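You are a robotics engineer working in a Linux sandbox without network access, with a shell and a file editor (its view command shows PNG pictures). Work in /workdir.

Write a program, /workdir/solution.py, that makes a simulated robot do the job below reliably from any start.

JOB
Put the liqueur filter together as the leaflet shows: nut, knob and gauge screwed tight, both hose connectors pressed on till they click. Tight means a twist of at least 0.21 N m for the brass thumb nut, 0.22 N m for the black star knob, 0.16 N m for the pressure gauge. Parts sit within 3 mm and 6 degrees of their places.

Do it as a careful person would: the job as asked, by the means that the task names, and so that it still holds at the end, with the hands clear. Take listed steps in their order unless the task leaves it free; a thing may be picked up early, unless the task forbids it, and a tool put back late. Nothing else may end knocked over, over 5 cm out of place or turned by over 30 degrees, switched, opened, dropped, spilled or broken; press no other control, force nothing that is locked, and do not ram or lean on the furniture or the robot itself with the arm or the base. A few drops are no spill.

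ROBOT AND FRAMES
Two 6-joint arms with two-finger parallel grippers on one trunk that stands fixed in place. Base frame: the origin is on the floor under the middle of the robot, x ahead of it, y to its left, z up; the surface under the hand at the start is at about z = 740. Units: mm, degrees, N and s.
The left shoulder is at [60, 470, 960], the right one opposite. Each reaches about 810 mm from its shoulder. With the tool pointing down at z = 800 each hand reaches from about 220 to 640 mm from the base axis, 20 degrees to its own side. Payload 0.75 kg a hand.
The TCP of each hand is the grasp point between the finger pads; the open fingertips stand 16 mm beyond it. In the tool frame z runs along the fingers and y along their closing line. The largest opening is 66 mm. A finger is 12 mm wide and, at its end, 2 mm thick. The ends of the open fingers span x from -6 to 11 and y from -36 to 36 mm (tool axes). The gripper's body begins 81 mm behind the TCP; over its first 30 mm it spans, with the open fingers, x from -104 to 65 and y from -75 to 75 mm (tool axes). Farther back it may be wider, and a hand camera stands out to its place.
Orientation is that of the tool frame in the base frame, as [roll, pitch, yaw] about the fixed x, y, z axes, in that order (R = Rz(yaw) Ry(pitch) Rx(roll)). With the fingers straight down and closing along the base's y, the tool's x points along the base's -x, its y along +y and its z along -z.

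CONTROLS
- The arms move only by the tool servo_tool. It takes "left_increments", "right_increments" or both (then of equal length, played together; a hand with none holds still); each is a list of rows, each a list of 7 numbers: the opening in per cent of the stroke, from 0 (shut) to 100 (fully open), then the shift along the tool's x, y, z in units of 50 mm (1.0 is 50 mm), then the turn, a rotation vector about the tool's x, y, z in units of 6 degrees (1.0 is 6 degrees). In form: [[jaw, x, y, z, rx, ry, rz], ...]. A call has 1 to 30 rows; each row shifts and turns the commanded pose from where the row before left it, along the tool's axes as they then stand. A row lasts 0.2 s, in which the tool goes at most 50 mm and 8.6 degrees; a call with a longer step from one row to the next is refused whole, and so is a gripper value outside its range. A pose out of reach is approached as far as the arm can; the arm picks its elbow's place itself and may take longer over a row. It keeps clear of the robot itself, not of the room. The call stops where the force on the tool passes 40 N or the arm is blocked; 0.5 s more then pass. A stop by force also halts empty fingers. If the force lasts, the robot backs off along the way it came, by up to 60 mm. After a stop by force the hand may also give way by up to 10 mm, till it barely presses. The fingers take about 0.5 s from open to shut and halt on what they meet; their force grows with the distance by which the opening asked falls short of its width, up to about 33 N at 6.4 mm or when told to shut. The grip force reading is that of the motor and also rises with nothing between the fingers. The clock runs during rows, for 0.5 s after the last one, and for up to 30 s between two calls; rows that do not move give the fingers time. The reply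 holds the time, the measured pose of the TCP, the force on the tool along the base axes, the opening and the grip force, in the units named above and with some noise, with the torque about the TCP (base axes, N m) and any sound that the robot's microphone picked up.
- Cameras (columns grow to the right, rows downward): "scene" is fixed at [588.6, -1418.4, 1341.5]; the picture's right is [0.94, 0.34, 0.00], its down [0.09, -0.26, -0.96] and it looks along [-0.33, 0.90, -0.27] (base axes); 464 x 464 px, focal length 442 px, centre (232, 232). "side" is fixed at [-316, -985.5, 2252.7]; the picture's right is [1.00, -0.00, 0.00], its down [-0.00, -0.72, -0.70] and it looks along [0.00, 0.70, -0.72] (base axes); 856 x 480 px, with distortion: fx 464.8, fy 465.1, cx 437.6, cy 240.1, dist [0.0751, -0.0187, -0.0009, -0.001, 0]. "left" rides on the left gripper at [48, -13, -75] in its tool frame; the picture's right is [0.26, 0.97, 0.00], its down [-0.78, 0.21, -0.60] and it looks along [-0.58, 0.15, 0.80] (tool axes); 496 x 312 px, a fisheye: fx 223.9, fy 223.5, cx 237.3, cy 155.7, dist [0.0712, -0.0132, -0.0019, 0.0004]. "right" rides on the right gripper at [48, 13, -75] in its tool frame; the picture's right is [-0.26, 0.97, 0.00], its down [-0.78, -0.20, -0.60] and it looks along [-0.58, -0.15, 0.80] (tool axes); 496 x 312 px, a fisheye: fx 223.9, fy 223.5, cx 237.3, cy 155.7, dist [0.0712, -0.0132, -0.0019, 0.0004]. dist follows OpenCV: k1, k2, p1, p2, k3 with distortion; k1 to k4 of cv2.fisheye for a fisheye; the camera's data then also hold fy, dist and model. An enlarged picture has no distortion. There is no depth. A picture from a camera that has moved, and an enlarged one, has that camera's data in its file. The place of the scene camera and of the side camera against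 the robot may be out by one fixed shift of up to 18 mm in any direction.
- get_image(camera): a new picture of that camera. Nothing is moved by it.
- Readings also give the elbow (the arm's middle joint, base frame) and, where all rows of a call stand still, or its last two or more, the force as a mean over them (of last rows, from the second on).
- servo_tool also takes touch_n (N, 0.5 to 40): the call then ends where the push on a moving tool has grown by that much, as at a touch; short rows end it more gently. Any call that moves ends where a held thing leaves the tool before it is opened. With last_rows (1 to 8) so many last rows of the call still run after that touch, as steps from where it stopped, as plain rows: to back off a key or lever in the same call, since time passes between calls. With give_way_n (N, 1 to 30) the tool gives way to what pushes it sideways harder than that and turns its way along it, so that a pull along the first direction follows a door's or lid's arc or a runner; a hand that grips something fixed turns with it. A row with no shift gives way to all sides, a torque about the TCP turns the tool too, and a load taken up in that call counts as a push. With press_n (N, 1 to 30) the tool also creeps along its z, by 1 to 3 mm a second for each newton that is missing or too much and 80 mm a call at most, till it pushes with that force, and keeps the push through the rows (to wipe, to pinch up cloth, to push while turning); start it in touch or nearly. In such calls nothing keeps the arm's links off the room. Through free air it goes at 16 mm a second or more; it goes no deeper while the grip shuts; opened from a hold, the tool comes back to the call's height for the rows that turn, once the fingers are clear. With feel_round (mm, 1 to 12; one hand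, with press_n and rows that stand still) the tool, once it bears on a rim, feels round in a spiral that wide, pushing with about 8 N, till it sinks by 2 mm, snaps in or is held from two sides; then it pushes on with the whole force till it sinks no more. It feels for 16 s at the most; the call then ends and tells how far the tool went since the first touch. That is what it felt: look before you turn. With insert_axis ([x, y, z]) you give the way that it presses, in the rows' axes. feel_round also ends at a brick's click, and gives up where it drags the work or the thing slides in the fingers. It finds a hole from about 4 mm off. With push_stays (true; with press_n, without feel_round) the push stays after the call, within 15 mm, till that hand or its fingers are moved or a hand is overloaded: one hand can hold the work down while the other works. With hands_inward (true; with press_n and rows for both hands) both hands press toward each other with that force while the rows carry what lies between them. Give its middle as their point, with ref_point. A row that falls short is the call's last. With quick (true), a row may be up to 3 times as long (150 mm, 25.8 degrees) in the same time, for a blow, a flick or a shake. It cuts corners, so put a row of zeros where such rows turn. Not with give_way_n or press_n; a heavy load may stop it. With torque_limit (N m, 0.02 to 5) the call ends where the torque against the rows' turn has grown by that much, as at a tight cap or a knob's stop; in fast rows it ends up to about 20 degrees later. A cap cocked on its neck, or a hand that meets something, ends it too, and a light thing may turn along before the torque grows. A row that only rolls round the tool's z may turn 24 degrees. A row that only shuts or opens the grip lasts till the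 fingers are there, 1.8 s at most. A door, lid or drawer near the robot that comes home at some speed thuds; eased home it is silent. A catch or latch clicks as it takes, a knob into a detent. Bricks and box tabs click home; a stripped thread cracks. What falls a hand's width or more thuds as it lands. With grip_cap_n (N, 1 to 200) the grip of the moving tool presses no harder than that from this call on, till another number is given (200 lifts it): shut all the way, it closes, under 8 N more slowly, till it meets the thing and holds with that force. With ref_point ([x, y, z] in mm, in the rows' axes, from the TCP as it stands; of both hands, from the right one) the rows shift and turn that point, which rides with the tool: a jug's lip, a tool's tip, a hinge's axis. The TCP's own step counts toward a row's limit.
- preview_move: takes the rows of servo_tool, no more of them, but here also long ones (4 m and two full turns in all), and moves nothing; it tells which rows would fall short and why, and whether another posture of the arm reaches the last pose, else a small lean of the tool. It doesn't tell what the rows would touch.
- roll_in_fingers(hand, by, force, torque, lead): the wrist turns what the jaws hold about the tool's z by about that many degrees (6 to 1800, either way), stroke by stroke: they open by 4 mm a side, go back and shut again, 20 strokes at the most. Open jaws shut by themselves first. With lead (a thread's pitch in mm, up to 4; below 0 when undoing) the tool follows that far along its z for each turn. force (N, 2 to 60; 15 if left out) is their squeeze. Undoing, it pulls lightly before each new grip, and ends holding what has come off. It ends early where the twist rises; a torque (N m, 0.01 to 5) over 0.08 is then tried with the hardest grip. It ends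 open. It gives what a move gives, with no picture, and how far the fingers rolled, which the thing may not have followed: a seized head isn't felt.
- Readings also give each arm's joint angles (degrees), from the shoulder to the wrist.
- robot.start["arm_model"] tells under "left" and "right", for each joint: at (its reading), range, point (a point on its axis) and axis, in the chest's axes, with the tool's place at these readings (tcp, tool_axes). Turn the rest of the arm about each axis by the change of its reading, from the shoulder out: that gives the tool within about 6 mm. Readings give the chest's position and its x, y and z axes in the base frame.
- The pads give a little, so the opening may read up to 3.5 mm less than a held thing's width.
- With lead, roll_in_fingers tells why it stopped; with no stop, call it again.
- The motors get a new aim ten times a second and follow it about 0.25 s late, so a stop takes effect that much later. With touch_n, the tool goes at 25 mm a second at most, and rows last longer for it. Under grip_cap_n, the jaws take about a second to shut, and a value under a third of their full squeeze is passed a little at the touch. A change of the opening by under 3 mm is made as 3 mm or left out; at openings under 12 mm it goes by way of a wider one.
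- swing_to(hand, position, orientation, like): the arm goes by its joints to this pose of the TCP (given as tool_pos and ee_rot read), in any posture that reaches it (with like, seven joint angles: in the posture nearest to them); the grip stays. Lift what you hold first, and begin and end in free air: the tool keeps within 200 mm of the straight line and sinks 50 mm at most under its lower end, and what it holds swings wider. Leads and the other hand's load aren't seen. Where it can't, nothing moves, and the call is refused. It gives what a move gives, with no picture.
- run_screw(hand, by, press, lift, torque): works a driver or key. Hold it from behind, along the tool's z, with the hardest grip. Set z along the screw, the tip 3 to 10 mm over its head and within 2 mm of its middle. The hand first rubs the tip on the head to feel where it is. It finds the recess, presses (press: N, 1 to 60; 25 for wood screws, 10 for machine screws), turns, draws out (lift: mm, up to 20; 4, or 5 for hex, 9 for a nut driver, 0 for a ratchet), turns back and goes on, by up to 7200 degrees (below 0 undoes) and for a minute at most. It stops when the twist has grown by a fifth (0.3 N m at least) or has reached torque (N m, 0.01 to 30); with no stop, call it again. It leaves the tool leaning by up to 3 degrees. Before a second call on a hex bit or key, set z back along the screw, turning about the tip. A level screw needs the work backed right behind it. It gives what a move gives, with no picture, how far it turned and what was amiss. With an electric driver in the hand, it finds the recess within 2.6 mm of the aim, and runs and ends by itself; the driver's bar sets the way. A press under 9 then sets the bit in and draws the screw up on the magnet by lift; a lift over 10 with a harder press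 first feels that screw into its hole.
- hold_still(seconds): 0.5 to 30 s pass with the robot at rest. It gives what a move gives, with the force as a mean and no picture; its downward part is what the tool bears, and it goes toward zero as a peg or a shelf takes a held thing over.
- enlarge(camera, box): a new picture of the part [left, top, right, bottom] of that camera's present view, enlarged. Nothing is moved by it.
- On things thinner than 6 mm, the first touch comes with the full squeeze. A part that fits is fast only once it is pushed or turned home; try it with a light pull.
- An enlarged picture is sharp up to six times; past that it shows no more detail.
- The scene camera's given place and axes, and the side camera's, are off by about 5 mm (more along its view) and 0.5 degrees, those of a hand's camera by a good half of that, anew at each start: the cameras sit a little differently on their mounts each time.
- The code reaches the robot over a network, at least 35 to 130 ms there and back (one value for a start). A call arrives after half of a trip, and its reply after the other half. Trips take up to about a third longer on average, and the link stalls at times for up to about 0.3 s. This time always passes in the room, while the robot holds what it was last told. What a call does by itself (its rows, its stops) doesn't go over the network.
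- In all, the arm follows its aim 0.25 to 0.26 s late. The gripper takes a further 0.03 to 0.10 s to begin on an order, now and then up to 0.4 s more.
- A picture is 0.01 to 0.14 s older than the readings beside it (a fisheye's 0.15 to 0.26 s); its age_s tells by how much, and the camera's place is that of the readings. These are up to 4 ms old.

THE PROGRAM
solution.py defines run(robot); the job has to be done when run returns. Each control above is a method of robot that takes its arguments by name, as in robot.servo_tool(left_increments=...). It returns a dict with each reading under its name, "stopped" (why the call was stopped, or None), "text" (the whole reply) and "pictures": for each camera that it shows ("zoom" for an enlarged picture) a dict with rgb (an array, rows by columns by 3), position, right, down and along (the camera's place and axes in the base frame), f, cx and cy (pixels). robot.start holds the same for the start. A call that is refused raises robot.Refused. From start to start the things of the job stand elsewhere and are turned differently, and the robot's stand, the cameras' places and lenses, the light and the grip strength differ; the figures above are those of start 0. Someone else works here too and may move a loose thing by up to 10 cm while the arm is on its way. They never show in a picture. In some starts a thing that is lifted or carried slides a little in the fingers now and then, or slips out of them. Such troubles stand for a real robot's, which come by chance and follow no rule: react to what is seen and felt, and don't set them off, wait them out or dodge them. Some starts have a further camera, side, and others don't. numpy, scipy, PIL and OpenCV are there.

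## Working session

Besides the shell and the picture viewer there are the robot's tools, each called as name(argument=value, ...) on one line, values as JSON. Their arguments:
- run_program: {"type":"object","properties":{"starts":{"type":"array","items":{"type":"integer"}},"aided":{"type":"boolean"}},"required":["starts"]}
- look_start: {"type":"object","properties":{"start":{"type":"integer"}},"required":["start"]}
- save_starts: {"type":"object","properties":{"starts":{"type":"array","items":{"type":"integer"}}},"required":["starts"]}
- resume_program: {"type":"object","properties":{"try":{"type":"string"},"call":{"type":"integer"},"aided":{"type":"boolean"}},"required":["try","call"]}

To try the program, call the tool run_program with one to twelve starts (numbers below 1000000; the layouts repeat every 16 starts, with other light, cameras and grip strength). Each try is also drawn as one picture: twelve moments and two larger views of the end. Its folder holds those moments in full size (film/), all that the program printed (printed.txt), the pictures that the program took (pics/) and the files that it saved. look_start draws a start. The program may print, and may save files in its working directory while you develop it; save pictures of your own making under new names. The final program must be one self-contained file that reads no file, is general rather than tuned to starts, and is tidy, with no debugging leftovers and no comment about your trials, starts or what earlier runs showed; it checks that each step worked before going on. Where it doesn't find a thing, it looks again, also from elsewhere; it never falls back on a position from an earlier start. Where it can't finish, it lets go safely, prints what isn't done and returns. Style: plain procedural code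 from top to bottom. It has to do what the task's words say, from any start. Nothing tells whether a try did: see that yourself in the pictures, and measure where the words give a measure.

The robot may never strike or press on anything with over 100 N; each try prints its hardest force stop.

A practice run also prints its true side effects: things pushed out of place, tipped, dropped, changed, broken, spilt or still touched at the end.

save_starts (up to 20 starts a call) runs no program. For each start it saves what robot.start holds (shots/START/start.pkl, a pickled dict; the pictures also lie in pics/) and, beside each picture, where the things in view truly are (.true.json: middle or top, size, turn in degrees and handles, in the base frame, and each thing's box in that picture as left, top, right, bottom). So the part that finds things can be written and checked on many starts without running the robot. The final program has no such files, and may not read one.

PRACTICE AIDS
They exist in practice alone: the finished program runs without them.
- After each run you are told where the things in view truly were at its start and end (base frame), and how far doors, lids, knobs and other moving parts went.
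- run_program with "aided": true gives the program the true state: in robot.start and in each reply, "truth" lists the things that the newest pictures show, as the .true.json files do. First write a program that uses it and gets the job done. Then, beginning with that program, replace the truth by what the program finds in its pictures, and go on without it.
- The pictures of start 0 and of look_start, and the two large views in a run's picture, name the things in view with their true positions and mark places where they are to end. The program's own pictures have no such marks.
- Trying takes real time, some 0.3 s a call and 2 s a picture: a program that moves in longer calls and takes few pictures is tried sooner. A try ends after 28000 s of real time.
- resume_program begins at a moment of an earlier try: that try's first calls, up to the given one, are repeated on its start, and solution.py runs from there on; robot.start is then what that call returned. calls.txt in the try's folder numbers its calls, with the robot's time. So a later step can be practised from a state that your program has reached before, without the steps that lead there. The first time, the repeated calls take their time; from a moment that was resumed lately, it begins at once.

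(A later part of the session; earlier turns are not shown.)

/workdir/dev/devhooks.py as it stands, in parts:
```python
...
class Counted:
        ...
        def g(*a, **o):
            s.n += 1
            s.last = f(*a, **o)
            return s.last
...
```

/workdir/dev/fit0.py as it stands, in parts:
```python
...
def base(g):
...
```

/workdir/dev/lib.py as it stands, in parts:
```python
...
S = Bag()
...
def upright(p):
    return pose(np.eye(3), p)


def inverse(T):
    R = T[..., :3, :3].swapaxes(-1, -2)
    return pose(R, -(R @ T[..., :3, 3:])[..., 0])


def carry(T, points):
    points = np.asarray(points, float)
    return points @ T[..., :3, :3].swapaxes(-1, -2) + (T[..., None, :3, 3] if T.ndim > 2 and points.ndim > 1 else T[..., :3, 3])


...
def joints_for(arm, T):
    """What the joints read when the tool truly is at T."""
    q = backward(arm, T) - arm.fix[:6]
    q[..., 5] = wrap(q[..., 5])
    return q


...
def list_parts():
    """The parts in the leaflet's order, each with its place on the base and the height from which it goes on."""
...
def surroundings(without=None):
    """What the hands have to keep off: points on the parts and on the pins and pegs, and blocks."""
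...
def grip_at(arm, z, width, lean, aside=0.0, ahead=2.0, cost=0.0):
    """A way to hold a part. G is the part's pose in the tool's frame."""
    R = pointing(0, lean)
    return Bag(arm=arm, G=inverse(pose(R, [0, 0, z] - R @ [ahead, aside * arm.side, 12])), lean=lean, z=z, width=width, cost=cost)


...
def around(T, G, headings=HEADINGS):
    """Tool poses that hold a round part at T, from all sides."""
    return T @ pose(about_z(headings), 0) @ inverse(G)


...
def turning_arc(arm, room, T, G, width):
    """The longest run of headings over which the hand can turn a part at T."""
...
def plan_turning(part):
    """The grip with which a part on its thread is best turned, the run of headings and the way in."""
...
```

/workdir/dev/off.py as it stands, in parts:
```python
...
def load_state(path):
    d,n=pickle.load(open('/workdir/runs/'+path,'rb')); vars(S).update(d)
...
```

```bash
cd /workdir && sed -n '/^TURN left 34/,/^FOUND pressure/p' runs/029_start54/log.txt | cut -c1-260 | head -50; ls runs/029_start54 runs/029_start54/film
```

```text
TURN left 34 594.0 654.0
  859 1234s r travel<park<take_turn r19 T[-111.9 -479.2  264.2] F[3. 1. 1.] Tz-0.06 w49.5  
  860 1238s l travel<reach_round<screw r19 T[ 54.4  64.4 119.4] F[-2.  2.  1.] Tz0.01 w55.8  
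BASE (array([398.5, -18.5, 740.8]), np.float64(1.0), array([ 0., -0.])) ([399.0, -15.0, 819.0], 1.0)
  862 1240s l glide<reach_round<screw r5 T[64.2 51.7 81.8] F[-2.  2.  1.] Tz-0.01 w55.8  
PIN pressure gauge m0.57 s0.83 (array([-0.4,  0.4,  4.8]), np.float64(0.3)) err[-0.6 -3.1 -0.2] tilt 0.3/0 true on base [65.6 31.9 47. ]
  864 1242s l glide<reach_round<screw r7 T[64.8 37.4 60.6] F[-3.  3.  1.] Tz0.02 w55.8  
  865 1243s l turn<screw<fit_in r3 T[66.8 40.3 57.6] F[ 2. -1. -2.] Tz0.09 w55.5  
  866 1244s l settle<screw<fit_in r3 T[67.  40.3 57.7] F[ 3. -1. -2.] Tz0.00 w55.5  
  867 1245s l settle<screw<fit_in r3 T[66.5 41.2 59. ] F[ 4. -1. -3.] Tz0.04 w55.5  
  868 1246s l settle<screw<fit_in r3 T[66.2 40.8 59.3] F[ 4.  2. -3.] Tz-0.02 w54.9  
  869 1247s l settle<screw<fit_in r2 T[65.  40.4 60. ] F[ 1.  7. -4.] Tz0.23 w54.9  
  870 1248s l settle<screw<fit_in r2 T[65.9 38.7 61.6] F[ 3.  4. -4.] Tz0.10 w54.9  
  871 1249s l settle<screw<fit_in r2 T[65.2 38.  62.6] F[ 3.  3. -5.] Tz0.03 w54.9  
  872 1250s l settle<screw<fit_in r2 T[64.8 38.5 62.3] F[ 2.  4. -4.] Tz0.03 w54.9  
  873 1252s l set_jaw<screw<fit_in r3 T[63.6 36.7 63.1] F[ 4.  4. -1.] Tz0.06 w39.0  
  874 1253s l creep<screw<fit_in r3 T[63.7 36.6 63.2] F[3. 6. 0.] Tz0.06 w39.0  
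  875 1256s l turn<screw<fit_in r11 T[59.5 20.6 73.3] F[-6.  4.  0.] Tz-0.03 w38.7  
TWIST 0.10 q6 0.04 hand -123.8 T [-0.04  0.    0.06] F [-6.2  3.9  0.1] 
  876 1258s l set_jaw<screw<fit_in r3 T[59.2 20.9 71.5] F[ 0. -0. -0.] Tz0.02 w48.6  
  877 1259s l creep<screw<fit_in r3 T[59.3 21.  74.1] F[-5.  3.  0.] Tz0.04 w48.6  
  878 1262s l turn<screw<fit_in r9 T[64.7 33.3 74.4] F[ 6.  3. -0.] Tz0.04 w47.7  
  879 1263s l settle<screw<fit_in r3 T[68.7 34.5 75.5] F[ 2.  5. 11.] Tz-0.23 w48.3  
  880 1264s l settle<screw<fit_in r3 T[68.4 33.3 75. ] F[ 1.  6. 15.] Tz-0.40 w48.0  
  881 1265s l settle<screw<fit_in r3 T[68.3 33.8 74.6] F[ 1.  7. 22.] Tz-0.57 w48.0  
  882 1266s l settle<screw<fit_in r2 T[54.5 46.6 44.6] F[ 2.  3. 11.] Tz-0.10 w48.0  
  883 1267s l settle<screw<fit_in r2 T[59.2 43.2 45. ] F[-1. 10.  6.] Tz0.22 w47.7  
  884 1268s l settle<screw<fit_in r2 T[63.  39.1 45.4] F[-7. 18.  6.] Tz0.96 w48.0  
  885 1269s l settle<screw<fit_in r2 T[63.2 33.4 45.8] F[-8. 18.  3.] Tz1.20 w48.6  
  886 1270s l set_jaw<screw<fit_in r3 T[63.4 33.1 45.6] F[-6. 16.  4.] Tz1.06 w9.6  
TROUBLE it isn't between the fingers screw<fit_in
  887 1272s l bear<relax<draw_back r7 T[63.2 33.4 45.3] F[-1.  2.  6.] Tz-0.02 w9.3  
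  888 1274s l bear<relax<draw_back r6 T[63.2 33.3 45.3] F[-0.  1.  2.] Tz0.08 w9.3  
  889 1275s l set_jaw<draw_back<free_hands r3 T[62.9 32.9 45.5] F[ 1. -0. -0.] Tz0.01 w25.5  
  890 1277s l glide<draw_back<free_hands r9 T[ 40.3  66.7 103.3] F[ 2. -2. -2.] Tz0.02 w25.5  
  891 1281s l travel<park<take_turn r15 T[-104.9  516.9  267.6] F[ 2. -1.  1.] Tz0.00 w25.5  
  892 1285s r travel<look_down_on<find_base r17 T[-54.4 -10.5 239.3] F[-3. -3. -1.] Tz-0.03 w49.5  
  893 1286s r set_jaw<look_down_on<find_base r3 T[-54.  -10.  239.4] F[-2. -3. -0.] Tz-0.03 w66.0  
  895 1289s r travel<look_down_on<sightings_of r8 T[ 89.  -21.2 175.3] F[-4. -3. -0.] Tz-0.05 w66.0  
BASE (array([398.6, -24.3, 739.7]), np.float64(2.0), array([0., 0.])) ([400.0, -22.0, 819.0], 2.0)
PIN pressure gauge m0.07 s0.11 None 
  898 1293s r travel<park<take_turn r16 T[-118.1 -474.3  264.4] F[ 2. -0. -0.] Tz0.05 w66.0  
  899 1297s l travel<look_down_on<sightings_of r17 T[ 75.3  75.3 159.7] F[-3.  3. -1.] Tz0.05 w25.5  
  900 1299s l set_jaw<look_down_on<sightings_of r3 T[ 75.5  75.  159.9] F[ 1. -1.  0.] Tz0.01 w65.4  
BASE (array([399.5, -26. , 739.7]), np.float64(2.2), array([ 0., -0.])) ([400.0, -22.0, 819.0], 2.0)
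PIN pressure gauge m0.06 s0.09 None 
  903 1301s l travel<look_down_on<sightings_of r6 T[ 29.  109.2 168.8] F[ 3. -2. -0.] Tz-0.06 w65.4  
BASE (array([399.9, -25.5, 740.4]), np.float64(2.1), array([-0., -0.])) ([400.0, -22.0, 819.0], 2.0)
PIN pressure gauge m0.04 s0.07 None 
  906 1303s l travel<look_down_on<look_round r5 T[ 34.1  92.7 269.8] F[-3.  3. -1.] Tz0.04 w65.4  
runs/029_start54:
calls.txt
film
film.png
log.txt
o0131_look.jpg
o0131_look.p
o0133_look.jpg
o0133_look.p
o0138_hand.jpg
o0138_hand.p
o0142_base.jpg
o0142_base.p
o0144_hand.jpg
o0144_hand.p
o0155_base.jpg
o0155_base.p
o0156_pin.jpg
o0156_pin.p
o0158_base.jpg
o0158_base.p
o0159_pin.jpg
o0159_pin.p
o0163_look.jpg
o0163_look.p
o0165_look.jpg
o0165_look.p
o0172_hand.jpg
o0172_hand.p
o0175_base.jpg
o0175_base.p
o0177_hand.jpg
o0177_hand.p
o0193_base.jpg
o0193_base.p
o0194_pin.jpg
o0194_pin.p
o0197_look.jpg
o0197_look.p
o0199_look.jpg
o0199_look.p
o0205_hand.jpg
o0205_hand.p
o0208_base.jpg
o0208_base.p
o0210_hand.jpg
o0210_hand.p
o0229_base.jpg
o0229_base.p
o0231_hand.jpg
o0231_hand.p
o0247_base.jpg
o0247_base.p
o0248_pin.jpg
o0248_pin.p
o0251_look.jpg
o0251_look.p
o0253_look.jpg
o0253_look.p
o0259_hand.jpg
o0259_hand.p
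o0262_base.jpg
o0262_base.p
o0264_hand.jpg
o0264_hand.p
o0278_base.jpg
o0278_base.p
o0279_pin.jpg
o0279_pin.p
o0282_look.jpg
o0282_look.p
o0284_look.jpg
o0284_look.p
o0292_hand.jpg
o0292_hand.p
o0295_base.jpg
o0295_base.p
o0297_hand.jpg
o0297_hand.p
o0309_base.jpg
o0309_base.p
o0310_pin.jpg
o0310_pin.p
o0313_look.jpg
o0313_look.p
o0315_look.jpg
o0315_look.p
o0321_hand.jpg
o0321_hand.p
o0324_base.jpg
o0324_base.p
o0326_hand.jpg
o0326_hand.p
o0341_base.jpg
o0341_base.p
o0342_pin.jpg
o0342_pin.p
o0345_look.jpg
o0345_look.p
o0347_look.jpg
o0347_look.p
o0356_hand.jpg
o0356_hand.p
o0360_base.jpg
o0360_base.p
o0362_hand.jpg
o0362_hand.p
o0375_base.jpg
o0375_base.p
o0376_pin.jpg
o0376_pin.p
o0379_look.jpg
o0379_look.p
o0381_look.jpg
o0381_look.p
o0386_hand.jpg
o0386_hand.p
o0389_base.jpg
o0389_base.p
o0391_hand.jpg
o0391_hand.p
o0415_base.jpg
o0415_base.p
o0416_pin.jpg
o0416_pin.p
o0420_look.jpg
o0420_look.p
o0422_look.jpg
o0422_look.p
o0433_hand.jpg
o0433_hand.p
o0436_base.jpg
o0436_base.p
o0438_hand.jpg
o0438_hand.p
o0454_base.jpg
o0454_base.p
o0456_pin.jpg
o0456_pin.p
o0545_base.jpg
o0545_base.p
o0546_pin.jpg
o0546_pin.p
o0549_look.jpg
o0549_look.p
o0552_look.jpg
o0552_look.p
o0555_look.jpg
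o0555_look.p
o0557_look.jpg
o0557_look.p
o0564_hand.jpg
o0564_hand.p
o0567_base.jpg
o0567_base.p
o0569_hand.jpg
o0569_hand.p
o0583_base.jpg
o0583_base.p
o0584_pin.jpg
o0584_pin.p
o0586_base.jpg
o0586_base.p
o0587_pin.jpg
o0587_pin.p
o0590_look.jpg
o0590_look.p
o0592_look.jpg
o0592_look.p
o0597_hand.jpg
o0597_hand.p
o0600_base.jpg
o0600_base.p
o0602_hand.jpg
o0602_hand.p
o0612_base.jpg
o0612_base.p
o0614_pin.jpg
o0614_pin.p
o0832_base.jpg
o0832_base.p
o0833_pin.jpg
o0833_pin.p
o0836_look.jpg
o0836_look.p
o0838_look.jpg
o0838_look.p
o0844_hand.jpg
o0844_hand.p
o0848_base.jpg
o0848_base.p
o0850_hand.jpg
o0850_hand.p
o0861_base.jpg
o0861_base.p
o0863_pin.jpg
o0863_pin.p
o0896_base.jpg
o0896_base.p
o0897_pin.jpg
o0897_pin.p
o0901_base.jpg
o0901_base.p
o0902_pin.jpg
o0902_pin.p
o0904_base.jpg
o0904_base.p
o0905_pin.jpg
o0905_pin.p
pics
printed.txt
solution.py
state_0.pkl
state_1.pkl
state_10.pkl
state_11.pkl
state_2.pkl
state_3.pkl
state_4.pkl
state_5.pkl
state_6.pkl
state_7.pkl
state_8.pkl
state_9.pkl
state_on0.pkl
state_on1.pkl
state_on10.pkl
state_on11.pkl
state_on2.pkl
state_on3.pkl
state_on4.pkl
state_on5.pkl
state_on6.pkl
state_on7.pkl
state_on8.pkl
state_on9.pkl

runs/029_start54/film:
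00_0s.png
01_49s.png
02_100s.png
03_160s.png
04_224s.png
05_348s.png
06_491s.png
07_748s.png
08_879s.png
09_1039s.png
10_1285s.png
11_1455s.png
```

```bash
cd /workdir && sed -n '864,880p' runs/029_start54/calls.txt | cut -c1-400; cat dev/devhooks.py | head -150
```

```text
864 1241.8 s servo_tool
865 1243.0 s servo_tool
866 1244.1 s servo_tool
867 1245.3 s servo_tool
868 1246.4 s servo_tool
869 1247.3 s servo_tool
870 1248.3 s servo_tool
871 1249.2 s servo_tool
872 1250.2 s servo_tool
873 1251.5 s servo_tool
874 1252.6 s servo_tool
875 1255.8 s servo_tool
876 1258.0 s servo_tool
877 1259.1 s servo_tool
878 1261.5 s servo_tool
879 1262.6 s servo_tool
880 1263.7 s servo_tool
import pickle, time, os
np.set_printoptions(suppress=True, precision=2, linewidth=200)
def log(*a): print(*a, file=open('log.txt','a'))
def truth(name, reply=None):
    return [t for t in (reply or S.robot.start)['truth'] if t['name'] == name]
def slim(pic):
    return {k: (v.name if k == 'arm' else v) for k, v in vars(pic).items() if k not in ('soft', 'covered', 'tone')}
class Counted:
    def __init__(s, robot, n=0): s.r, s.n, s.start = robot, n, robot.start
    def __getattr__(s, k):
        f = getattr(s.r, k)
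        if k == 'Refused': return f
        def g(*a, **o):
            s.n += 1
            s.last = f(*a, **o)
            return s.last
        return g
def save_state(tag):
    d = {k: v for k, v in vars(S).items() if k not in ('robot', 'last')}
    pickle.dump((d, S.robot.n), open('state_%s.pkl' % tag, 'wb')); log('STATE', tag, 'call', S.robot.n)
def load_state(robot, path):
    d, n = pickle.load(open('/workdir/runs/' + path, 'rb')); vars(S).update(d); S.robot = Counted(robot, n)
    for p, q in zip(S.parts, list_parts()): p.kind, p.place, p.hover, p.shunned = q.kind, q.place, q.hover, []
KEPT = []
def keep(tag, pic, **more):
    n = len(KEPT); KEPT.append(tag)
    pickle.dump(dict(slim(pic), tag=tag, fix=pic.arm.fix.copy(), mount=pic.arm.mount, truth=S.reply.get('truth'), **more), open('k%03d_%s.pkl' % (n, tag), 'wb'))
    return pic
def say(tag, arm):
    r = S.reply
    log(tag, 'n', S.robot.n, 't', r['t'], 'stop', r['stopped'], 'pos', tool(arm)[:3, 3], 'F', arm.force, 'T', arm.torque, 'w', arm.width, 'g', r[arm.name + '_gripper_force'],
        {k: v for k, v in r.items() if not k.startswith(('left', 'right', 'chest')) and k not in ('t', 'stopped', 'text', 'pictures', 'truth', 'arm_model')} or '')
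def peek(point, half=60, cam='scene'):
    c = S.fixed[cam]; d = np.array(point, float) - c['position']; z = d @ c['along']
    u, v, h = c['cx'] + c['f'] * (d @ c['right']) / z, c['cy'] + c['f'] * (d @ c['down']) / z, max(c['f'] * half / z, 25)
    r = S.robot.enlarge(camera=cam, box=[int(u - h), int(v - h), int(u + h), int(v + h)])
    return r.get('truth')
import sys as _sys
def _chain():
    f=_sys._getframe(2); names=[]
    while f and len(names)<4:
        n=f.f_code.co_name
        if n not in ('follow','w','run','<module>','persist','_ti','full','resume','<lambda>'): names.append(n)
        if n=='run': break
        f=f.f_back
    return '<'.join(names[:3])
def truth_of(part,near):
    c=[t for t in (S.reply.get('truth') or []) if t['name']==part.name]
    return min(c,key=lambda t:length(t['centre']-near)) if c else None
def trace():
    G=globals(); s0=send
    def w(arm,aims,**o):
        try: r=s0(arm,aims,**o)
        except Trouble: log('SLIP',S.reply['stopped'],arm.width,S.reply.get('heard'),tool(arm)[:3,3].round()); raise
        R=S.reply; T=tool(arm)
        more={k:v for k,v in R.items() if not k.startswith(('left','right','chest')) and k not in ('t','stopped','text','pictures','truth','arm_model')}
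        loc=carry(inverse(S.base),(T@arm.G if arm.held else T)[:3,3]) if S.base is not None else T[:3,3]
        log(f"  {S.robot.n} {R['t']:.0f}s {arm.name[0]} {_chain()} r{len(aims)} {'P' if arm.held else 'T'}{loc.round(1)} F{arm.force.round(0)} Tz{arm.torque@T[:3,2]:.2f} w{arm.width}",(r or '').replace('stopped in ','')[:90],{k:v for k,v in more.items() if not k.startswith('stop')} or '')
        return r
    G['send']=w
    c0=closeup
    def c(arm,points,margin=6):
        p=c0(arm,points,margin); S.last=p; S.tr=S.robot.last.get('truth') or []; S.lastn=S.robot.n; return p
    G['closeup']=c
    def wrap_(name,after):
        f0=G[name]
        def w(*a,**k):
            r=f0(*a,**k); after(r,*a); return r
        G[name]=w
    def err(part,T):
        c=[t for t in S.tr if t['name']==part.name]; B=[t for t in S.tr if t['name']=='filter base']
        if not c: return ''
        t=min(c,key=lambda t:length(t['centre']-middle_of(part,T))); out=f"err{(middle_of(part,T)-t['centre']).round(1)} tilt {angle(T[:3,2],UP):.1f}/{t['tilt']}"
        if B: out+=f" true on base {carry(inverse(base_pose(*B[0]['centre'][:2],B[0]['yaw'])),t['centre']).round(1)}"
        return out
    def shot(tag,shape,T):
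        p=S.last; im=np.ascontiguousarray(np.clip(p.rgb*1.2,0,255).astype(np.uint8))
        if T is not None:
            for u in outline(p,shape,T)[1]: cv2.circle(im,(int((u[0]-.5)*16),int((u[1]-.5)*16)),12,(0,255,0),-1,cv2.LINE_AA,4)
        cv2.imwrite('o%04d_%s.jpg'%(S.lastn,tag),im[...,::-1])
        pickle.dump(dict(pic=dict(slim(p),rgb=cv2.imencode('.png',p.rgb)[1]),arm=dict(vars(p.arm),open_view=None,held=p.arm.held and S.parts.index(p.arm.held) if 0 else None),T=T,truth=S.tr,base=S.base,boards=S.boards,stack=S.stack,bell=S.bell_on,
            parts=[q.T for q in S.parts],held=[k for k,q in enumerate(S.parts) if q is p.arm.held]),open('o%04d_%s.p'%(S.lastn,tag),'wb'))
    G['shot']=shot; G['err']=err
    f0=fit_part; best=[0,0,0]
    def fp(*a):
        r=f0(*a)
        if best[2]!=S.robot.n: best[:]=0,0,S.robot.n
        if r.merit>best[0]: best[:2]=r.merit,r.score
        return r
    G['fit_part']=fp; G['BEST']=best
    def a1(r,arm,part): log(f'LOOK {part.name} m{best[0]:.2f} s{best[1]:.2f}', 'GONE' if r is None else f'moved{(middle_of(part,r)-middle_of(part)).round(1)} '+err(part,r)); shot('look',part.kind.shape,r)
    wrap_('look_closely',a1)
    def a2(r,arm): log(f'HAND {r} m{best[0]:.2f} s{best[1]:.2f} G{middle_of(arm.held,arm.G).round(1)} ax{arm.G[:3,2].round(3)}',err(arm.held,tool(arm)@arm.G)); shot('hand',arm.held.kind.shape,arm.G)
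    wrap_('look_in_hand',a2)
    def a3(r,arm):
        B=[t for t in S.tr if t['name']=='filter base']
        log('BASE',None if r is None else (r[:3,3].round(1),round(bearing(r[:,0]),1),r[:2,2].round(3)),B and (B[0]['centre'],B[0]['yaw'])); shot('base',base_shape(True,S.stack,S.bell_on),r)
    wrap_('sight_base',a3)
    def a4(r,part,*a): log(f"PLAN {part.name} {r.grip.arm.name} lean {r.grip.lean} z{r.grip.z} open {r.ways[0].opening} cost {r.cost:.1f} stop {None if r.stop is None else (r.stop[:3,3].round(),r.stop[:3,2].round(1))}")
    wrap_('plan_carry',a4)
JL=[]
def record():
    G=globals(); s0=send
    def w(arm,aims,**o):
        q0,a0=arm.q.copy(),backward(arm,arm.aim); r=s0(arm,aims,**o)
        JL.append(dict(arm=arm.name,q0=q0,a0=a0,aims=backward(arm,np.array(aims)),q=arm.q.copy(),stop=r,held=arm.held and arm.held.kind.name,t=S.reply['t'],F=arm.force,T=arm.torque,o=o,chain=_chain()))
        pickle.dump(JL,open('joints.pkl','wb')); return r
    G['send']=w
```

```bash
cd /workdir && cat dev/off.py dev/build.py dev/mk.sh; cat dev/b7.py
```

```text
import pickle,sys,numpy as np,cv2
import lib
from lib import *
np.set_printoptions(suppress=True,precision=2,linewidth=200)
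def restore(arms):
    S.arms=[Bag(**a) for a in arms]; S.stack=0.; S.bell_on=False
def unslim(d):
    p=Bag(**d); p.tone=None; p.arm=[a for a in S.arms if a.name==d['arm']][0]
    p.soft=16*np.sqrt(cv2.GaussianBlur(p.rgb.astype(np.float32),(0,0),0.8)+6); p.covered=finger_mask(p); return p
def big(p,s=2,gain=1): return cv2.resize(np.clip(p.rgb*float(gain),0,255).astype(np.uint8),None,fx=s,fy=s,interpolation=cv2.INTER_CUBIC)
def dots(im,uv,s=2,col=(0,255,0),r=1.):
    for u in np.atleast_2d(uv):
        if abs(u).max()<5000: cv2.circle(im,(int((u[0]*s-.5)*16),int((u[1]*s-.5)*16)),int(r*16),col,-1,cv2.LINE_AA,4)
def show(ims,cols=3,f='/workdir/dev/v.png'):
    H=max(i.shape[0] for i in ims); W=max(i.shape[1] for i in ims); M=np.zeros((H*((len(ims)+cols-1)//cols),W*min(cols,len(ims)),3),np.uint8)
    for k,i in enumerate(ims): M[H*(k//cols):H*(k//cols)+i.shape[0],W*(k%cols):W*(k%cols)+i.shape[1]]=i
    cv2.imwrite(f,M[...,::-1])
def load_state(path):
    d,n=pickle.load(open('/workdir/runs/'+path,'rb')); vars(S).update(d)
def kept(f):
    d=pickle.load(open(f,'rb')); p=Bag(**d); p.tone=None; a=[a for a in S.arms if a.name==d['arm']][0] if hasattr(S,'arms') else Bag(name=d['arm'],side=1 if d['arm']=='left' else -1,tint=np.ones(3))
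    p.arm=Bag(**dict(vars(a),fix=d['fix'],mount=d['mount']))
    lib.touch_up(p) if hasattr(lib,'touch_up') else None
    if not hasattr(p,'soft'): p.soft=16*np.sqrt(cv2.GaussianBlur(p.rgb.astype(np.float32),(0,0),0.8)+6); p.covered=finger_mask(p)
    return p
def load_sv(path):
    D=pickle.load(open(path,'rb')); S.arms=[Bag(**a) for a in D['arms']]; S.stack=0.; S.bell_on=False; S.base=D['base']; S.boards=[]; S.parts=list_parts()
    for a in S.arms:
        if not hasattr(a,'seat'): a.seat=np.zeros(3)
    return D
def crop(p,T,part,size=230,r=42,col=(0,255,0),gain=1.):
    c=middle_of(part,T); r=max(r,part.kind.bulk[-1][1]*.65); uv=pixels(p,c); h=r*p.f/carry(inverse(p.T),c)[2]; s=size/(2*h)
    M=np.array([[s,0,-(uv[0]-h)*s+(s-1)/2],[0,s,-(uv[1]-h)*s+(s-1)/2]]); im=cv2.warpAffine(np.clip(p.rgb*gain,0,255).astype(np.uint8),M,(size,size),flags=cv2.INTER_CUBIC)
    if col: dots(im,(outline(p,part.kind.shape,T)[1]-uv+h)*s,1,col,.8)
    return im
def true_pose(D,part,k=0):
    B=[t for t in D['truth'].values() if t['name']=='filter base'][0]; M=S.base@inverse(base_pose(*B['centre'][:2],B['yaw']))
    t=[t for t in D['truth'].values() if t['name']==part.name][k]
    return upright(carry(M,t['centre'])-UP*part.kind.bulk[-1][1]/2),t.get('tilt',0)
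def load_o(f):
    d=pickle.load(open(f,'rb')); a=Bag(**d['arm']); S.arms=[a]; S.base=d['base']; S.boards=d['boards']; S.stack=d['stack']; S.bell_on=d['bell']; S.parts=list_parts()
    for p,T in zip(S.parts,d['parts']): p.T=T
    p=unslim(dict(d['pic'],rgb=cv2.imdecode(d['pic']['rgb'],1)))
    return p,d
def which(d):
    if d['held']: return S.parts[d['held'][0]]
    return min([p for p in S.parts if p.T is not None],key=lambda p:length(middle_of(p)-middle_of(p,d['T'])))
import json,glob as _g
from PIL import Image
def pic_of(run,n):
    f=_g.glob(f'/workdir/runs/{run}/pics/{n:03d}_*.json'); f=[x for x in f if 'true' not in x][0]
    d=json.load(open(f)); d['rgb']=np.array(Image.open(f.replace('.json','.png')).convert('RGB')); return d
def survey_pics(run):
    names=sorted(_g.glob(f'/workdir/runs/{run}/pics/*.png')); ns=[int(f.split('/')[-1].split('_')[0]) for f in names]
    z=[n for n,f in zip(ns,names) if 'zoom' in f]
    k0=next(k for k in range(len(z)-19) if all(z[k+2*j+1]==z[k+2*j]+1 for j in range(10)) and ns.index(z[k+19])-ns.index(z[k])==19)
    P=[]
    for k,n in enumerate(z[k0:k0+20]):
        a=S.arms[k<10]; a.width=66.; P.append(develop(a,pic_of(run,n)))
    return P
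import glob,sys
src=''.join(open(f).read()+'\n\n' for f in sorted(glob.glob('/workdir/dev/src/s*.py'))).rstrip()+'\n'
if len(sys.argv)>1: src+='\n\n'+open('/workdir/dev/devhooks.py').read()+'\n\n'+open(sys.argv[1]).read()
open('/workdir/solution.py','w').write(src)
open('/workdir/dev/lib.py','w').write(''.join(open(f).read()+'\n\n' for f in sorted(glob.glob('/workdir/dev/src/s*.py'))))
#!/bin/bash
cd /workdir; cat dev/t_common.py $1 > /tmp/t.py; python3 dev/build.py /tmp/t.py; python3 -m py_compile solution.py
from off import *
import time,glob
def world(n):
    D=load_sv(f'sv/{n}.pkl'); S.base,S.boards,Ts,S.bare,S.back=pickle.load(open(f'sv/w{n}.p','rb'))
    for p,T in zip(S.parts,Ts): p.T=rested(p,T[None])[0]
    for a in S.arms: a.held=None
if __name__=='__main__':
  for n in sys.argv[1:] or [f[3:5] for f in sorted(glob.glob('sv/*.pkl'))]:
    world(n); t=time.time(); out=''
    for p in S.parts:
        for k in range(3):
            try: b=plan_carry(p)
            except Trouble: out+=f' {p.kind.name}:NONE'+(f'[{bearing(p.T[:3,2]):.0f}]' if p.T[2,2]<.5 else ''); break
            if p.kind is DISC and b.stop is None: break
            out+=(f' {p.kind.name[:2]}:' if k==0 else '>')+f'{b.grip.arm.name[0].upper()}{b.grip.lean:.0f}'+('~' if b.stop is not None and b.stop[2,2]<.5 else '')
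            if b.stop is None: out+=f'({b.cost:.0f})'; break
            p.T=b.stop
        p.T=S.base@upright(p.place)
        try:
            if p.kind in (NUT,KNOB,GAUGE): b=plan_turning(p); out+=f'[T {b.grip.arm.name[0].upper()}{b.grip.lean} {b.last-b.first:.0f}]'
            if p.kind is PLUG:
                room=surroundings(p); options=[grip_at(arm,*PLUG.regrip,lean) for lean in (0,10,-10,20,-20,30,-30,45) for arm in S.arms]
                b=cheapest(options,lambda grip:way_in(grip,room,around(shifted(p.T,4*UP),grip.G))); out+=f'[P {b.grip.arm.name[0].upper()}{b.grip.lean}]' if b else '[P NONE]'
        except Trouble: out+='[T NONE]'
    print(n,out,round(time.time()-t),flush=True)
```

```bash
cd /workdir/dev && python3 build.py && cat > h1.py <<'E'
from off import *
load_state('029_start54/state_on11.pkl')
for p,q in zip(S.parts,list_parts()): p.kind=q.kind
part=S.parts[11]; print(S.base[:3,3], [(a.name,a.fix[:6],a.bias) for a in S.arms])
pl=plan_turning(part); g=pl.grip; arm=g.arm; T=S.base@upright(part.place)
print(pl.first,pl.last,g.lean,arm.name)
for h in np.arange(pl.first-6,pl.last+7,6):
    P=around(T,g.G,np.array([h]))[0]; print(h,joints_for(arm,P).round(1),carry(inverse(S.base),P[:3,3]).round(1))
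room=surroundings(part)
for lean in (0,8,16,24,34,45,55,65):
  for arm in S.arms:
    grip=grip_at(arm,*part.kind.regrip,lean,ahead=abs(lean)/20); f,l=turning_arc(arm,room,T,grip.G,grip.width)
    if l>f:
        q=joints_for(arm,around(T,grip.G,np.arange(f,l+1,3))); print(lean,arm.name,f%360,l-f,'q3 min',q[:,2].min().round(), 'q5',q[:,4].min().round(),q[:,4].max().round())
E
python3 h1.py
```

```text
[397.9  -18.55 740.  ] [('left', array([ 0.21,  0.22, -0.62,  1.12, -0.24,  0.58]), array([ 1.37, -0.28, -0.77, -1.78,  0.5 ,  1.7 ])), ('right', array([-0.98, -0.09, -0.03,  1.35,  1.73,  0.94]), array([-0.09, -1.83,  2.23,  0.36, -1.94, -0.38]))]
594.0 654.0 34 left
588.0 [ 37.2  73.8  20.   32.8  89.4 -95.5] [69.4 35.8 60.9]
594.0 [ 37.2  65.7  36.4  33.6  79.2 -95.2] [69.  36.2 60.9]
600.0 [ 37.3  61.2  45.6  34.5  72.  -93. ] [68.6 36.5 60.9]
606.0 [ 37.6  57.6  52.7  35.4  65.6 -90.1] [68.1 36.7 60.9]
612.0 [ 37.9  54.7  58.6  36.2  59.7 -86.7] [67.5 36.9 60.9]
618.0 [ 38.5  52.2  63.7  36.7  54.  -82.9] [67.  37.1 60.9]
624.0 [ 39.1  50.   68.1  37.   48.6 -78.6] [66.5 37.2 60.9]
630.0 [ 40.   48.1  71.8  36.8  43.4 -73.7] [65.9 37.2 60.9]
636.0 [ 40.9  46.5  75.1  36.   38.5 -67.9] [65.3 37.2 60.9]
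642.0 [ 42.   45.2  77.8  34.1  33.9 -61. ] [64.8 37.1 60.9]
648.0 [ 43.2  44.1  79.9  30.8  29.6 -52.6] [64.3 36.9 60.9]
654.0 [ 44.4  43.3  81.6  25.6  25.9 -42.1] [63.7 36.7 60.9]
660.0 [ 45.8  42.7  82.8  17.9  23.  -29. ] [63.2 36.5 60.9]
8 left 243.0 12.0 q3 min 29.0 q5 78.0 83.0
16 left 234.0 33.0 q3 min 30.0 q5 63.0 82.0
24 left 234.0 48.0 q3 min 34.0 q5 46.0 80.0
34 left 234.0 60.0 q3 min 36.0 q5 26.0 79.0
45 left 237.0 57.0 q3 min 43.0 q5 16.0 76.0
45 right 108.0 6.0 q3 min 43.0 q5 60.0 67.0
55 left 240.0 57.0 q3 min 48.0 q5 20.0 75.0
55 right 105.0 9.0 q3 min 45.0 q5 57.0 68.0
65 left 243.0 48.0 q3 min 52.0 q5 36.0 75.0
65 right 99.0 9.0 q3 min 56.0 q5 55.0 64.0
```

```bash
cd /workdir && for s in 49 50 51 52 53 54 56 57 58 59 61 62; do echo "== $s: $(grep -E '^TURN' runs/029_start$s/log.txt | tr '\n' ';')"; done; sed -n '/^TURN left/,$p' runs/029_start51/log.txt | sed -n '/DONE 10/,/DONE 11/p' | grep -E "turn<screw|TURN|TROUBLE|TIGHT" | cut -c1-130 | head -60
```

```text
== 49: TURN right 0 201.0 537.0;TURN right 0 201.0 537.0;TURN right 8 564.0 615.0;
== 50: TURN left 0 222.0 558.0;TURN left 0 222.0 558.0;TURN right 24 489.0 549.0;
== 51: TURN right 8 291.0 498.0;TURN right 8 315.0 474.0;TURN left -45 435.0 477.0;TURN left 34 609.0 654.0;
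== 52: TURN right 8 411.0 606.0;TURN right 8 432.0 582.0;TURN right 8 516.0 615.0;
== 53: TURN right 0 369.0 708.0;TURN right 0 369.0 708.0;TURN right 8 516.0 615.0;
== 54: TURN right 0 243.0 579.0;TURN right 8 291.0 534.0;TURN left 34 594.0 654.0;
== 56: TURN right 0 117.0 453.0;TURN right 0 117.0 453.0;TURN left 8 516.0 615.0;
== 57: TURN left 0 237.0 573.0;TURN left 0 237.0 573.0;TURN right 16 501.0 573.0;
== 58: TURN left 0 333.0 672.0;TURN left 8 381.0 618.0;TURN left 8 378.0 618.0;TURN left 8 378.0 618.0;TURN left 8 516.0 615.0;
== 59: TURN right 8 531.0 660.0;TURN right 8 534.0 657.0;TURN right 16 531.0 657.0;TURN right 8 516.0 615.0;TURN right 8 516.0 615.0;
== 61: TURN left 0 342.0 681.0;TURN left 0 342.0 681.0;TURN left 8 516.0 615.0;
== 62: TURN left 0 330.0 666.0;TURN left 8 396.0 609.0;TURN left 8 516.0 615.0;
```

```bash
cd /workdir && sed -n '/^DONE 9/,/^DONE 10/p' runs/029_start58/log.txt | cut -c1-170 | awk 'NR<=75'
```

```text
DONE 9 clear filter bell 782
STATE 10 call 551
PLAN black star knob right lean 35.0 z15.0 open 55.5 cost 3.8 stop None
  552 786s l travel<park<take_turn r15 T[ 192.9 -413.   276.2] F[ 3. -0.  1.] Tz-0.05 w65.9  
  553 791s r travel<close_in<take r21 T[  9.8 422.   74.3] F[-4. -1.  1.] Tz0.02 w55.6  
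LOOK black star knob m0.48 s0.73 moved[ 0.3 -0.3 -1.2] err[-4.3 -1.6 -0.7] tilt 0.0/0 true on base [ 24.1 393.5  10. ]
  555 793s r glide<close_in<take r5 T[ 13.8 406.6  38.2] F[-3. -0.  1.] Tz0.04 w55.6  
LOOK black star knob m0.42 s0.70 moved[ 0.2  0.2 -0.1] err[-4.2 -1.4 -0.8] tilt 0.0/0 true on base [ 24.1 393.5  10. ]
  557 795s r glide<close_in<take r7 T[ 18.4 398.7  27.5] F[ 1. -0.  1.] Tz0.01 w55.6  
  558 796s r settle<close_in<take r3 T[ 19.7 399.2  23.7] F[-3. -0.  1.] Tz0.03 w55.6  
  559 797s r settle<close_in<take r3 T[ 18.3 399.2  26. ] F[ 2.  0. -2.] Tz0.01 w55.6  
  560 798s r settle<close_in<take r2 T[ 17.7 399.6  26.1] F[ 4.  1. -1.] Tz0.02 w55.6  
  561 800s r set_jaw<take<deliver r4 T[ 18. 400.  26.] F[ 2.  1. -0.] Tz0.02 w36.5  
  562 802s r glide<take<deliver r5 P[ 21.4 396.2  11.7] F[ 3.  1. -2.] Tz-0.03 w36.5  
  563 803s r glide<rise<lift_clear r6 P[ 22.5 398.5  53.2] F[-0.  0. -2.] Tz-0.05 w36.5  
HAND True m0.32 s0.90 G[ 4.8  0.1 17.4] ax[-0.57  0.01 -0.82] err[-4.2 -1.6 -1.5] tilt 0.4/0 true on base [ 25.1 396.5  65. ]
  566 808s r travel<hover<set_on r19 P[ 79.1  30.2 171.2] F[ 0. -0. -2.] Tz0.01 w36.5  
BASE (array([469. ,  80.3, 741.4]), np.float64(177.9), array([-0., -0.])) ([471.0, 82.0, 819.0], 179.0)
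  568 810s r travel<hover<set_on r5 P[ -6.    1.4 183.2] F[-4. -5. -1.] Tz0.05 w36.5  
HAND True m0.32 s0.87 G[ 4.8  0.1 17.4] ax[-0.57  0.01 -0.82] err[-2.1 -1.6 -1.3] tilt 1.3/2 true on base [ -6.    1.9 195. ]
  570 812s r glide<thread_on<put_on r5 P[  4.1  -2.5 168.2] F[-3. -5. -0.] Tz-0.00 w36.5  
  571 813s r glide<line_up<thread_on r3 P[  3.4  -2.9 164.5] F[4. 5. 0.] Tz0.01 w36.5  
  572 814s r settle<line_up<thread_on r3 P[ -2.   1. 160.] F[4. 6. 0.] Tz-0.02 w36.5  
  573 815s r settle<line_up<thread_on r3 P[  0.8   0.6 163.6] F[-0. -1. -2.] Tz-0.01 w36.5  
  574 816s r settle<line_up<thread_on r2 P[  0.2  -0.3 167.8] F[-1. -2. -2.] Tz-0.01 w36.5  
  575 820s r creep<thread_on<put_on r15 P[ -0.   -3.6 158.9] F[4. 4. 1.] Tz-0.01 w36.5  
  576 830s r feel_for_hole<thread_on<put_on r3 P[ -1.3  -2.5 148.6] F[-1. -3.  7.] Tz0.02 w36.5 row 3 (right hand): it sank and bears again, or is held from two sides; th
PUT True 147.3 drop 3
TRUE black star knob [  0.    0.  150.5] tilt 0 yaw -130.0 base [471.0, 82.0, 819.0] 179.0
  578 832s r set_jaw<let_go<set_on r3 T[  2.7   3.  175.7] F[1. 2. 1.] Tz-0.01 w46.4  
  579 833s r glide<rise<let_go r5 T[  3.5   3.7 212. ] F[ 1.  1. -2.] Tz0.03 w46.4  
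STATE on10 call 579
TURN left 8 381.0 618.0
  580 838s r travel<park<take_turn r20 T[155.7 586.1 271.2] F[ 2. -0.  1.] Tz0.01 w46.4  
  581 842s l travel<reach_round<screw r17 T[ 13.4  11.3 230.4] F[-4.  4. -2.] Tz0.04 w52.1  
BASE (array([469.7,  81.2, 740.7]), np.float64(178.1), array([-0.,  0.])) ([471.0, 82.0, 819.0], 179.0)
  583 844s l glide<reach_round<screw r5 T[  1.8  -3.  191.1] F[ 5. -5.  0.] Tz-0.05 w52.1  
PIN black star knob m0.47 s0.73 (array([-0. , -0.8,  4.7]), np.float64(0.3)) err[-1.2  0.  -0.8] tilt 0.3/0 true on base [  0.   0. 161.]
  585 846s l glide<reach_round<screw r8 T[  0.1  -1.7 176.6] F[ 1. -0.  1.] Tz0.03 w52.1  
  586 849s l turn<screw<fit_in r11 T[ -1.8   2.6 173.9] F[-5.  5. -1.] Tz0.01 w52.1  
  587 850s l settle<screw<fit_in r3 T[ -1.    2.8 164.1] F[ 5. -6.  0.] Tz0.03 w52.1  
  588 851s l settle<screw<fit_in r3 T[ -0.6   1.9 178. ] F[ 5. -5.  0.] Tz-0.03 w52.1  
  589 852s l settle<screw<fit_in r3 T[  0.2   0.4 174.1] F[-5.  5. -1.] Tz-0.04 w52.1  
  590 854s l set_jaw<screw<fit_in r3 T[ -0.2   0.6 173.9] F[-1. -0.  5.] Tz-0.03 w36.7  
  591 856s l creep<screw<fit_in r3 T[ -0.1   0.6 173.8] F[-2.  0.  8.] Tz0.00 w36.7  
  593 865s l turn<screw<fit_in r40 T[ -1.4  -1.1 173.3] F[-7.  6.  0.] Tz-0.08 w36.7  
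TWIST 0.09 q6 0.08 hand -160.4 T [-0.04  0.09  0.08] F [-7.2  5.5  0. ] 
  594 866s l set_jaw<screw<fit_in r3 T[ -2.2  -0.7 175. ] F[-3.  3. -0.] Tz0.01 w45.6  
  595 867s l creep<screw<fit_in r3 T[ -1.9  -0.6 177.5] F[-4.  5. -1.] Tz0.05 w45.6  
  597 875s l turn<screw<fit_in r33 T[ -2.1   2.5 177.4] F[-4.  4. -1.] Tz0.01 w45.6  
  598 876s l settle<screw<fit_in r3 T[ -1.2   1.6 166.9] F[ 5. -5. -0.] Tz0.06 w45.6  
  599 877s l settle<screw<fit_in r3 T[ -0.7   1.9 177.6] F[ 6. -6.  0.] Tz0.04 w45.6  
  600 879s l settle<screw<fit_in r3 T[ -0.1   0.9 173.9] F[-4.  5. -1.] Tz-0.03 w45.6  
  601 880s l set_jaw<screw<fit_in r3 T[  0.2   1.1 173.8] F[-3.  3.  1.] Tz-0.05 w36.7  
  602 881s l creep<screw<fit_in r3 T[ -0.    1.2 173.8] F[0. 0. 5.] Tz-0.01 w36.7  
  603 883s l turn<screw<fit_in r40 T[  0.8   0.5 173.4] F[ 1. -0.  1.] Tz0.15 w36.7 row 4 (left hand): the torque grew by the amount asked; the commanded pose is now the 
  604 884s l turn<tighten<screw r1 T[  0.7   0.4 173.4] F[ 4. -7.  3.] Tz-0.06 w36.7  
TWIST 0.07 q6 0.06 hand 57.8 T [ 0.   -0.02  0.06] F [ 4.3 -6.8  2.8] yaw -24 z 901 base 179
  606 884s l turn<tighten<screw r1 T[  0.7   0.4 173.4] F[ 6. -5.  2.] Tz-0.09 w36.7  
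TWIST 0.08 q6 0.08 hand 56.0 T [-0.06 -0.03  0.08] F [ 5.5 -5.2  1.9] yaw -26 z 901 base 179
  608 885s l turn<tighten<screw r1 T[  0.8   0.5 173.4] F[ 1.  0. -0.] Tz-0.12 w36.7  
TWIST 0.04 q6 0.10 hand 54.3 T [-0.22 -0.36  0.07] F [ 1.   0.2 -0.5] yaw -27 z 901 base 179
  610 886s l turn<tighten<screw r1 T[  0.8   0.4 173.4] F[-0. -0.  0.] Tz-0.10 w36.7  
TWIST 0.02 q6 0.08 hand 52.3 T [-0.2  -0.34  0.05] F [-0.3 -0.1  0.1] yaw -29 z 900 base 179
  612 887s l turn<tighten<screw r1 T[  0.8   0.4 173.4] F[ 0. -0. -2.] Tz-0.14 w36.5  
TWIST 0.05 q6 0.11 hand 50.4 T [-0.24 -0.36  0.08] F [ 0.  -0.2 -1.6] yaw -31 z 900 base 179
  614 888s l turn<tighten<screw r1 T[  1.    0.5 173.4] F[ 1. -1. -3.] Tz-0.10 w36.5  
TWIST 0.02 q6 0.07 hand 48.4 T [-0.21 -0.32  0.05] F [ 0.7 -0.6 -2.8] yaw -33 z 900 base 179
  616 889s l turn<tighten<screw r1 T[  0.9   0.5 173.3] F[ 5. -4.  2.] Tz-0.10 w36.5  
TWIST 0.04 q6 0.08 hand 46.5 T [-0.24 -0.22  0.06] F [ 4.6 -4.4  2.1] yaw -34 z 900 base 179
  618 890s l turn<tighten<screw r1 T[  1.1   0.6 173.3] F[ 1. -1. -4.] Tz-0.15 w36.2  
TWIST 0.07 q6 0.12 hand 44.7 T [-0.23 -0.31  0.1 ] F [ 1.2 -0.8 -4.5] yaw -36 z 900 base 179
  620 890s l turn<tighten<screw r1 T[  1.1   0.5 173.3] F[-2.  2. -4.] Tz-0.12 w36.2  
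TWIST 0.02 q6 0.09 hand 42.9 T [-0.31 -0.33  0.06] F [-2.   1.5 -3.8] yaw -37 z 900 base 179
  622 891s l turn<tighten<screw r1 T[  1.2   0.5 173.4] F[-1.  2. -4.] Tz-0.09 w36.2  
```

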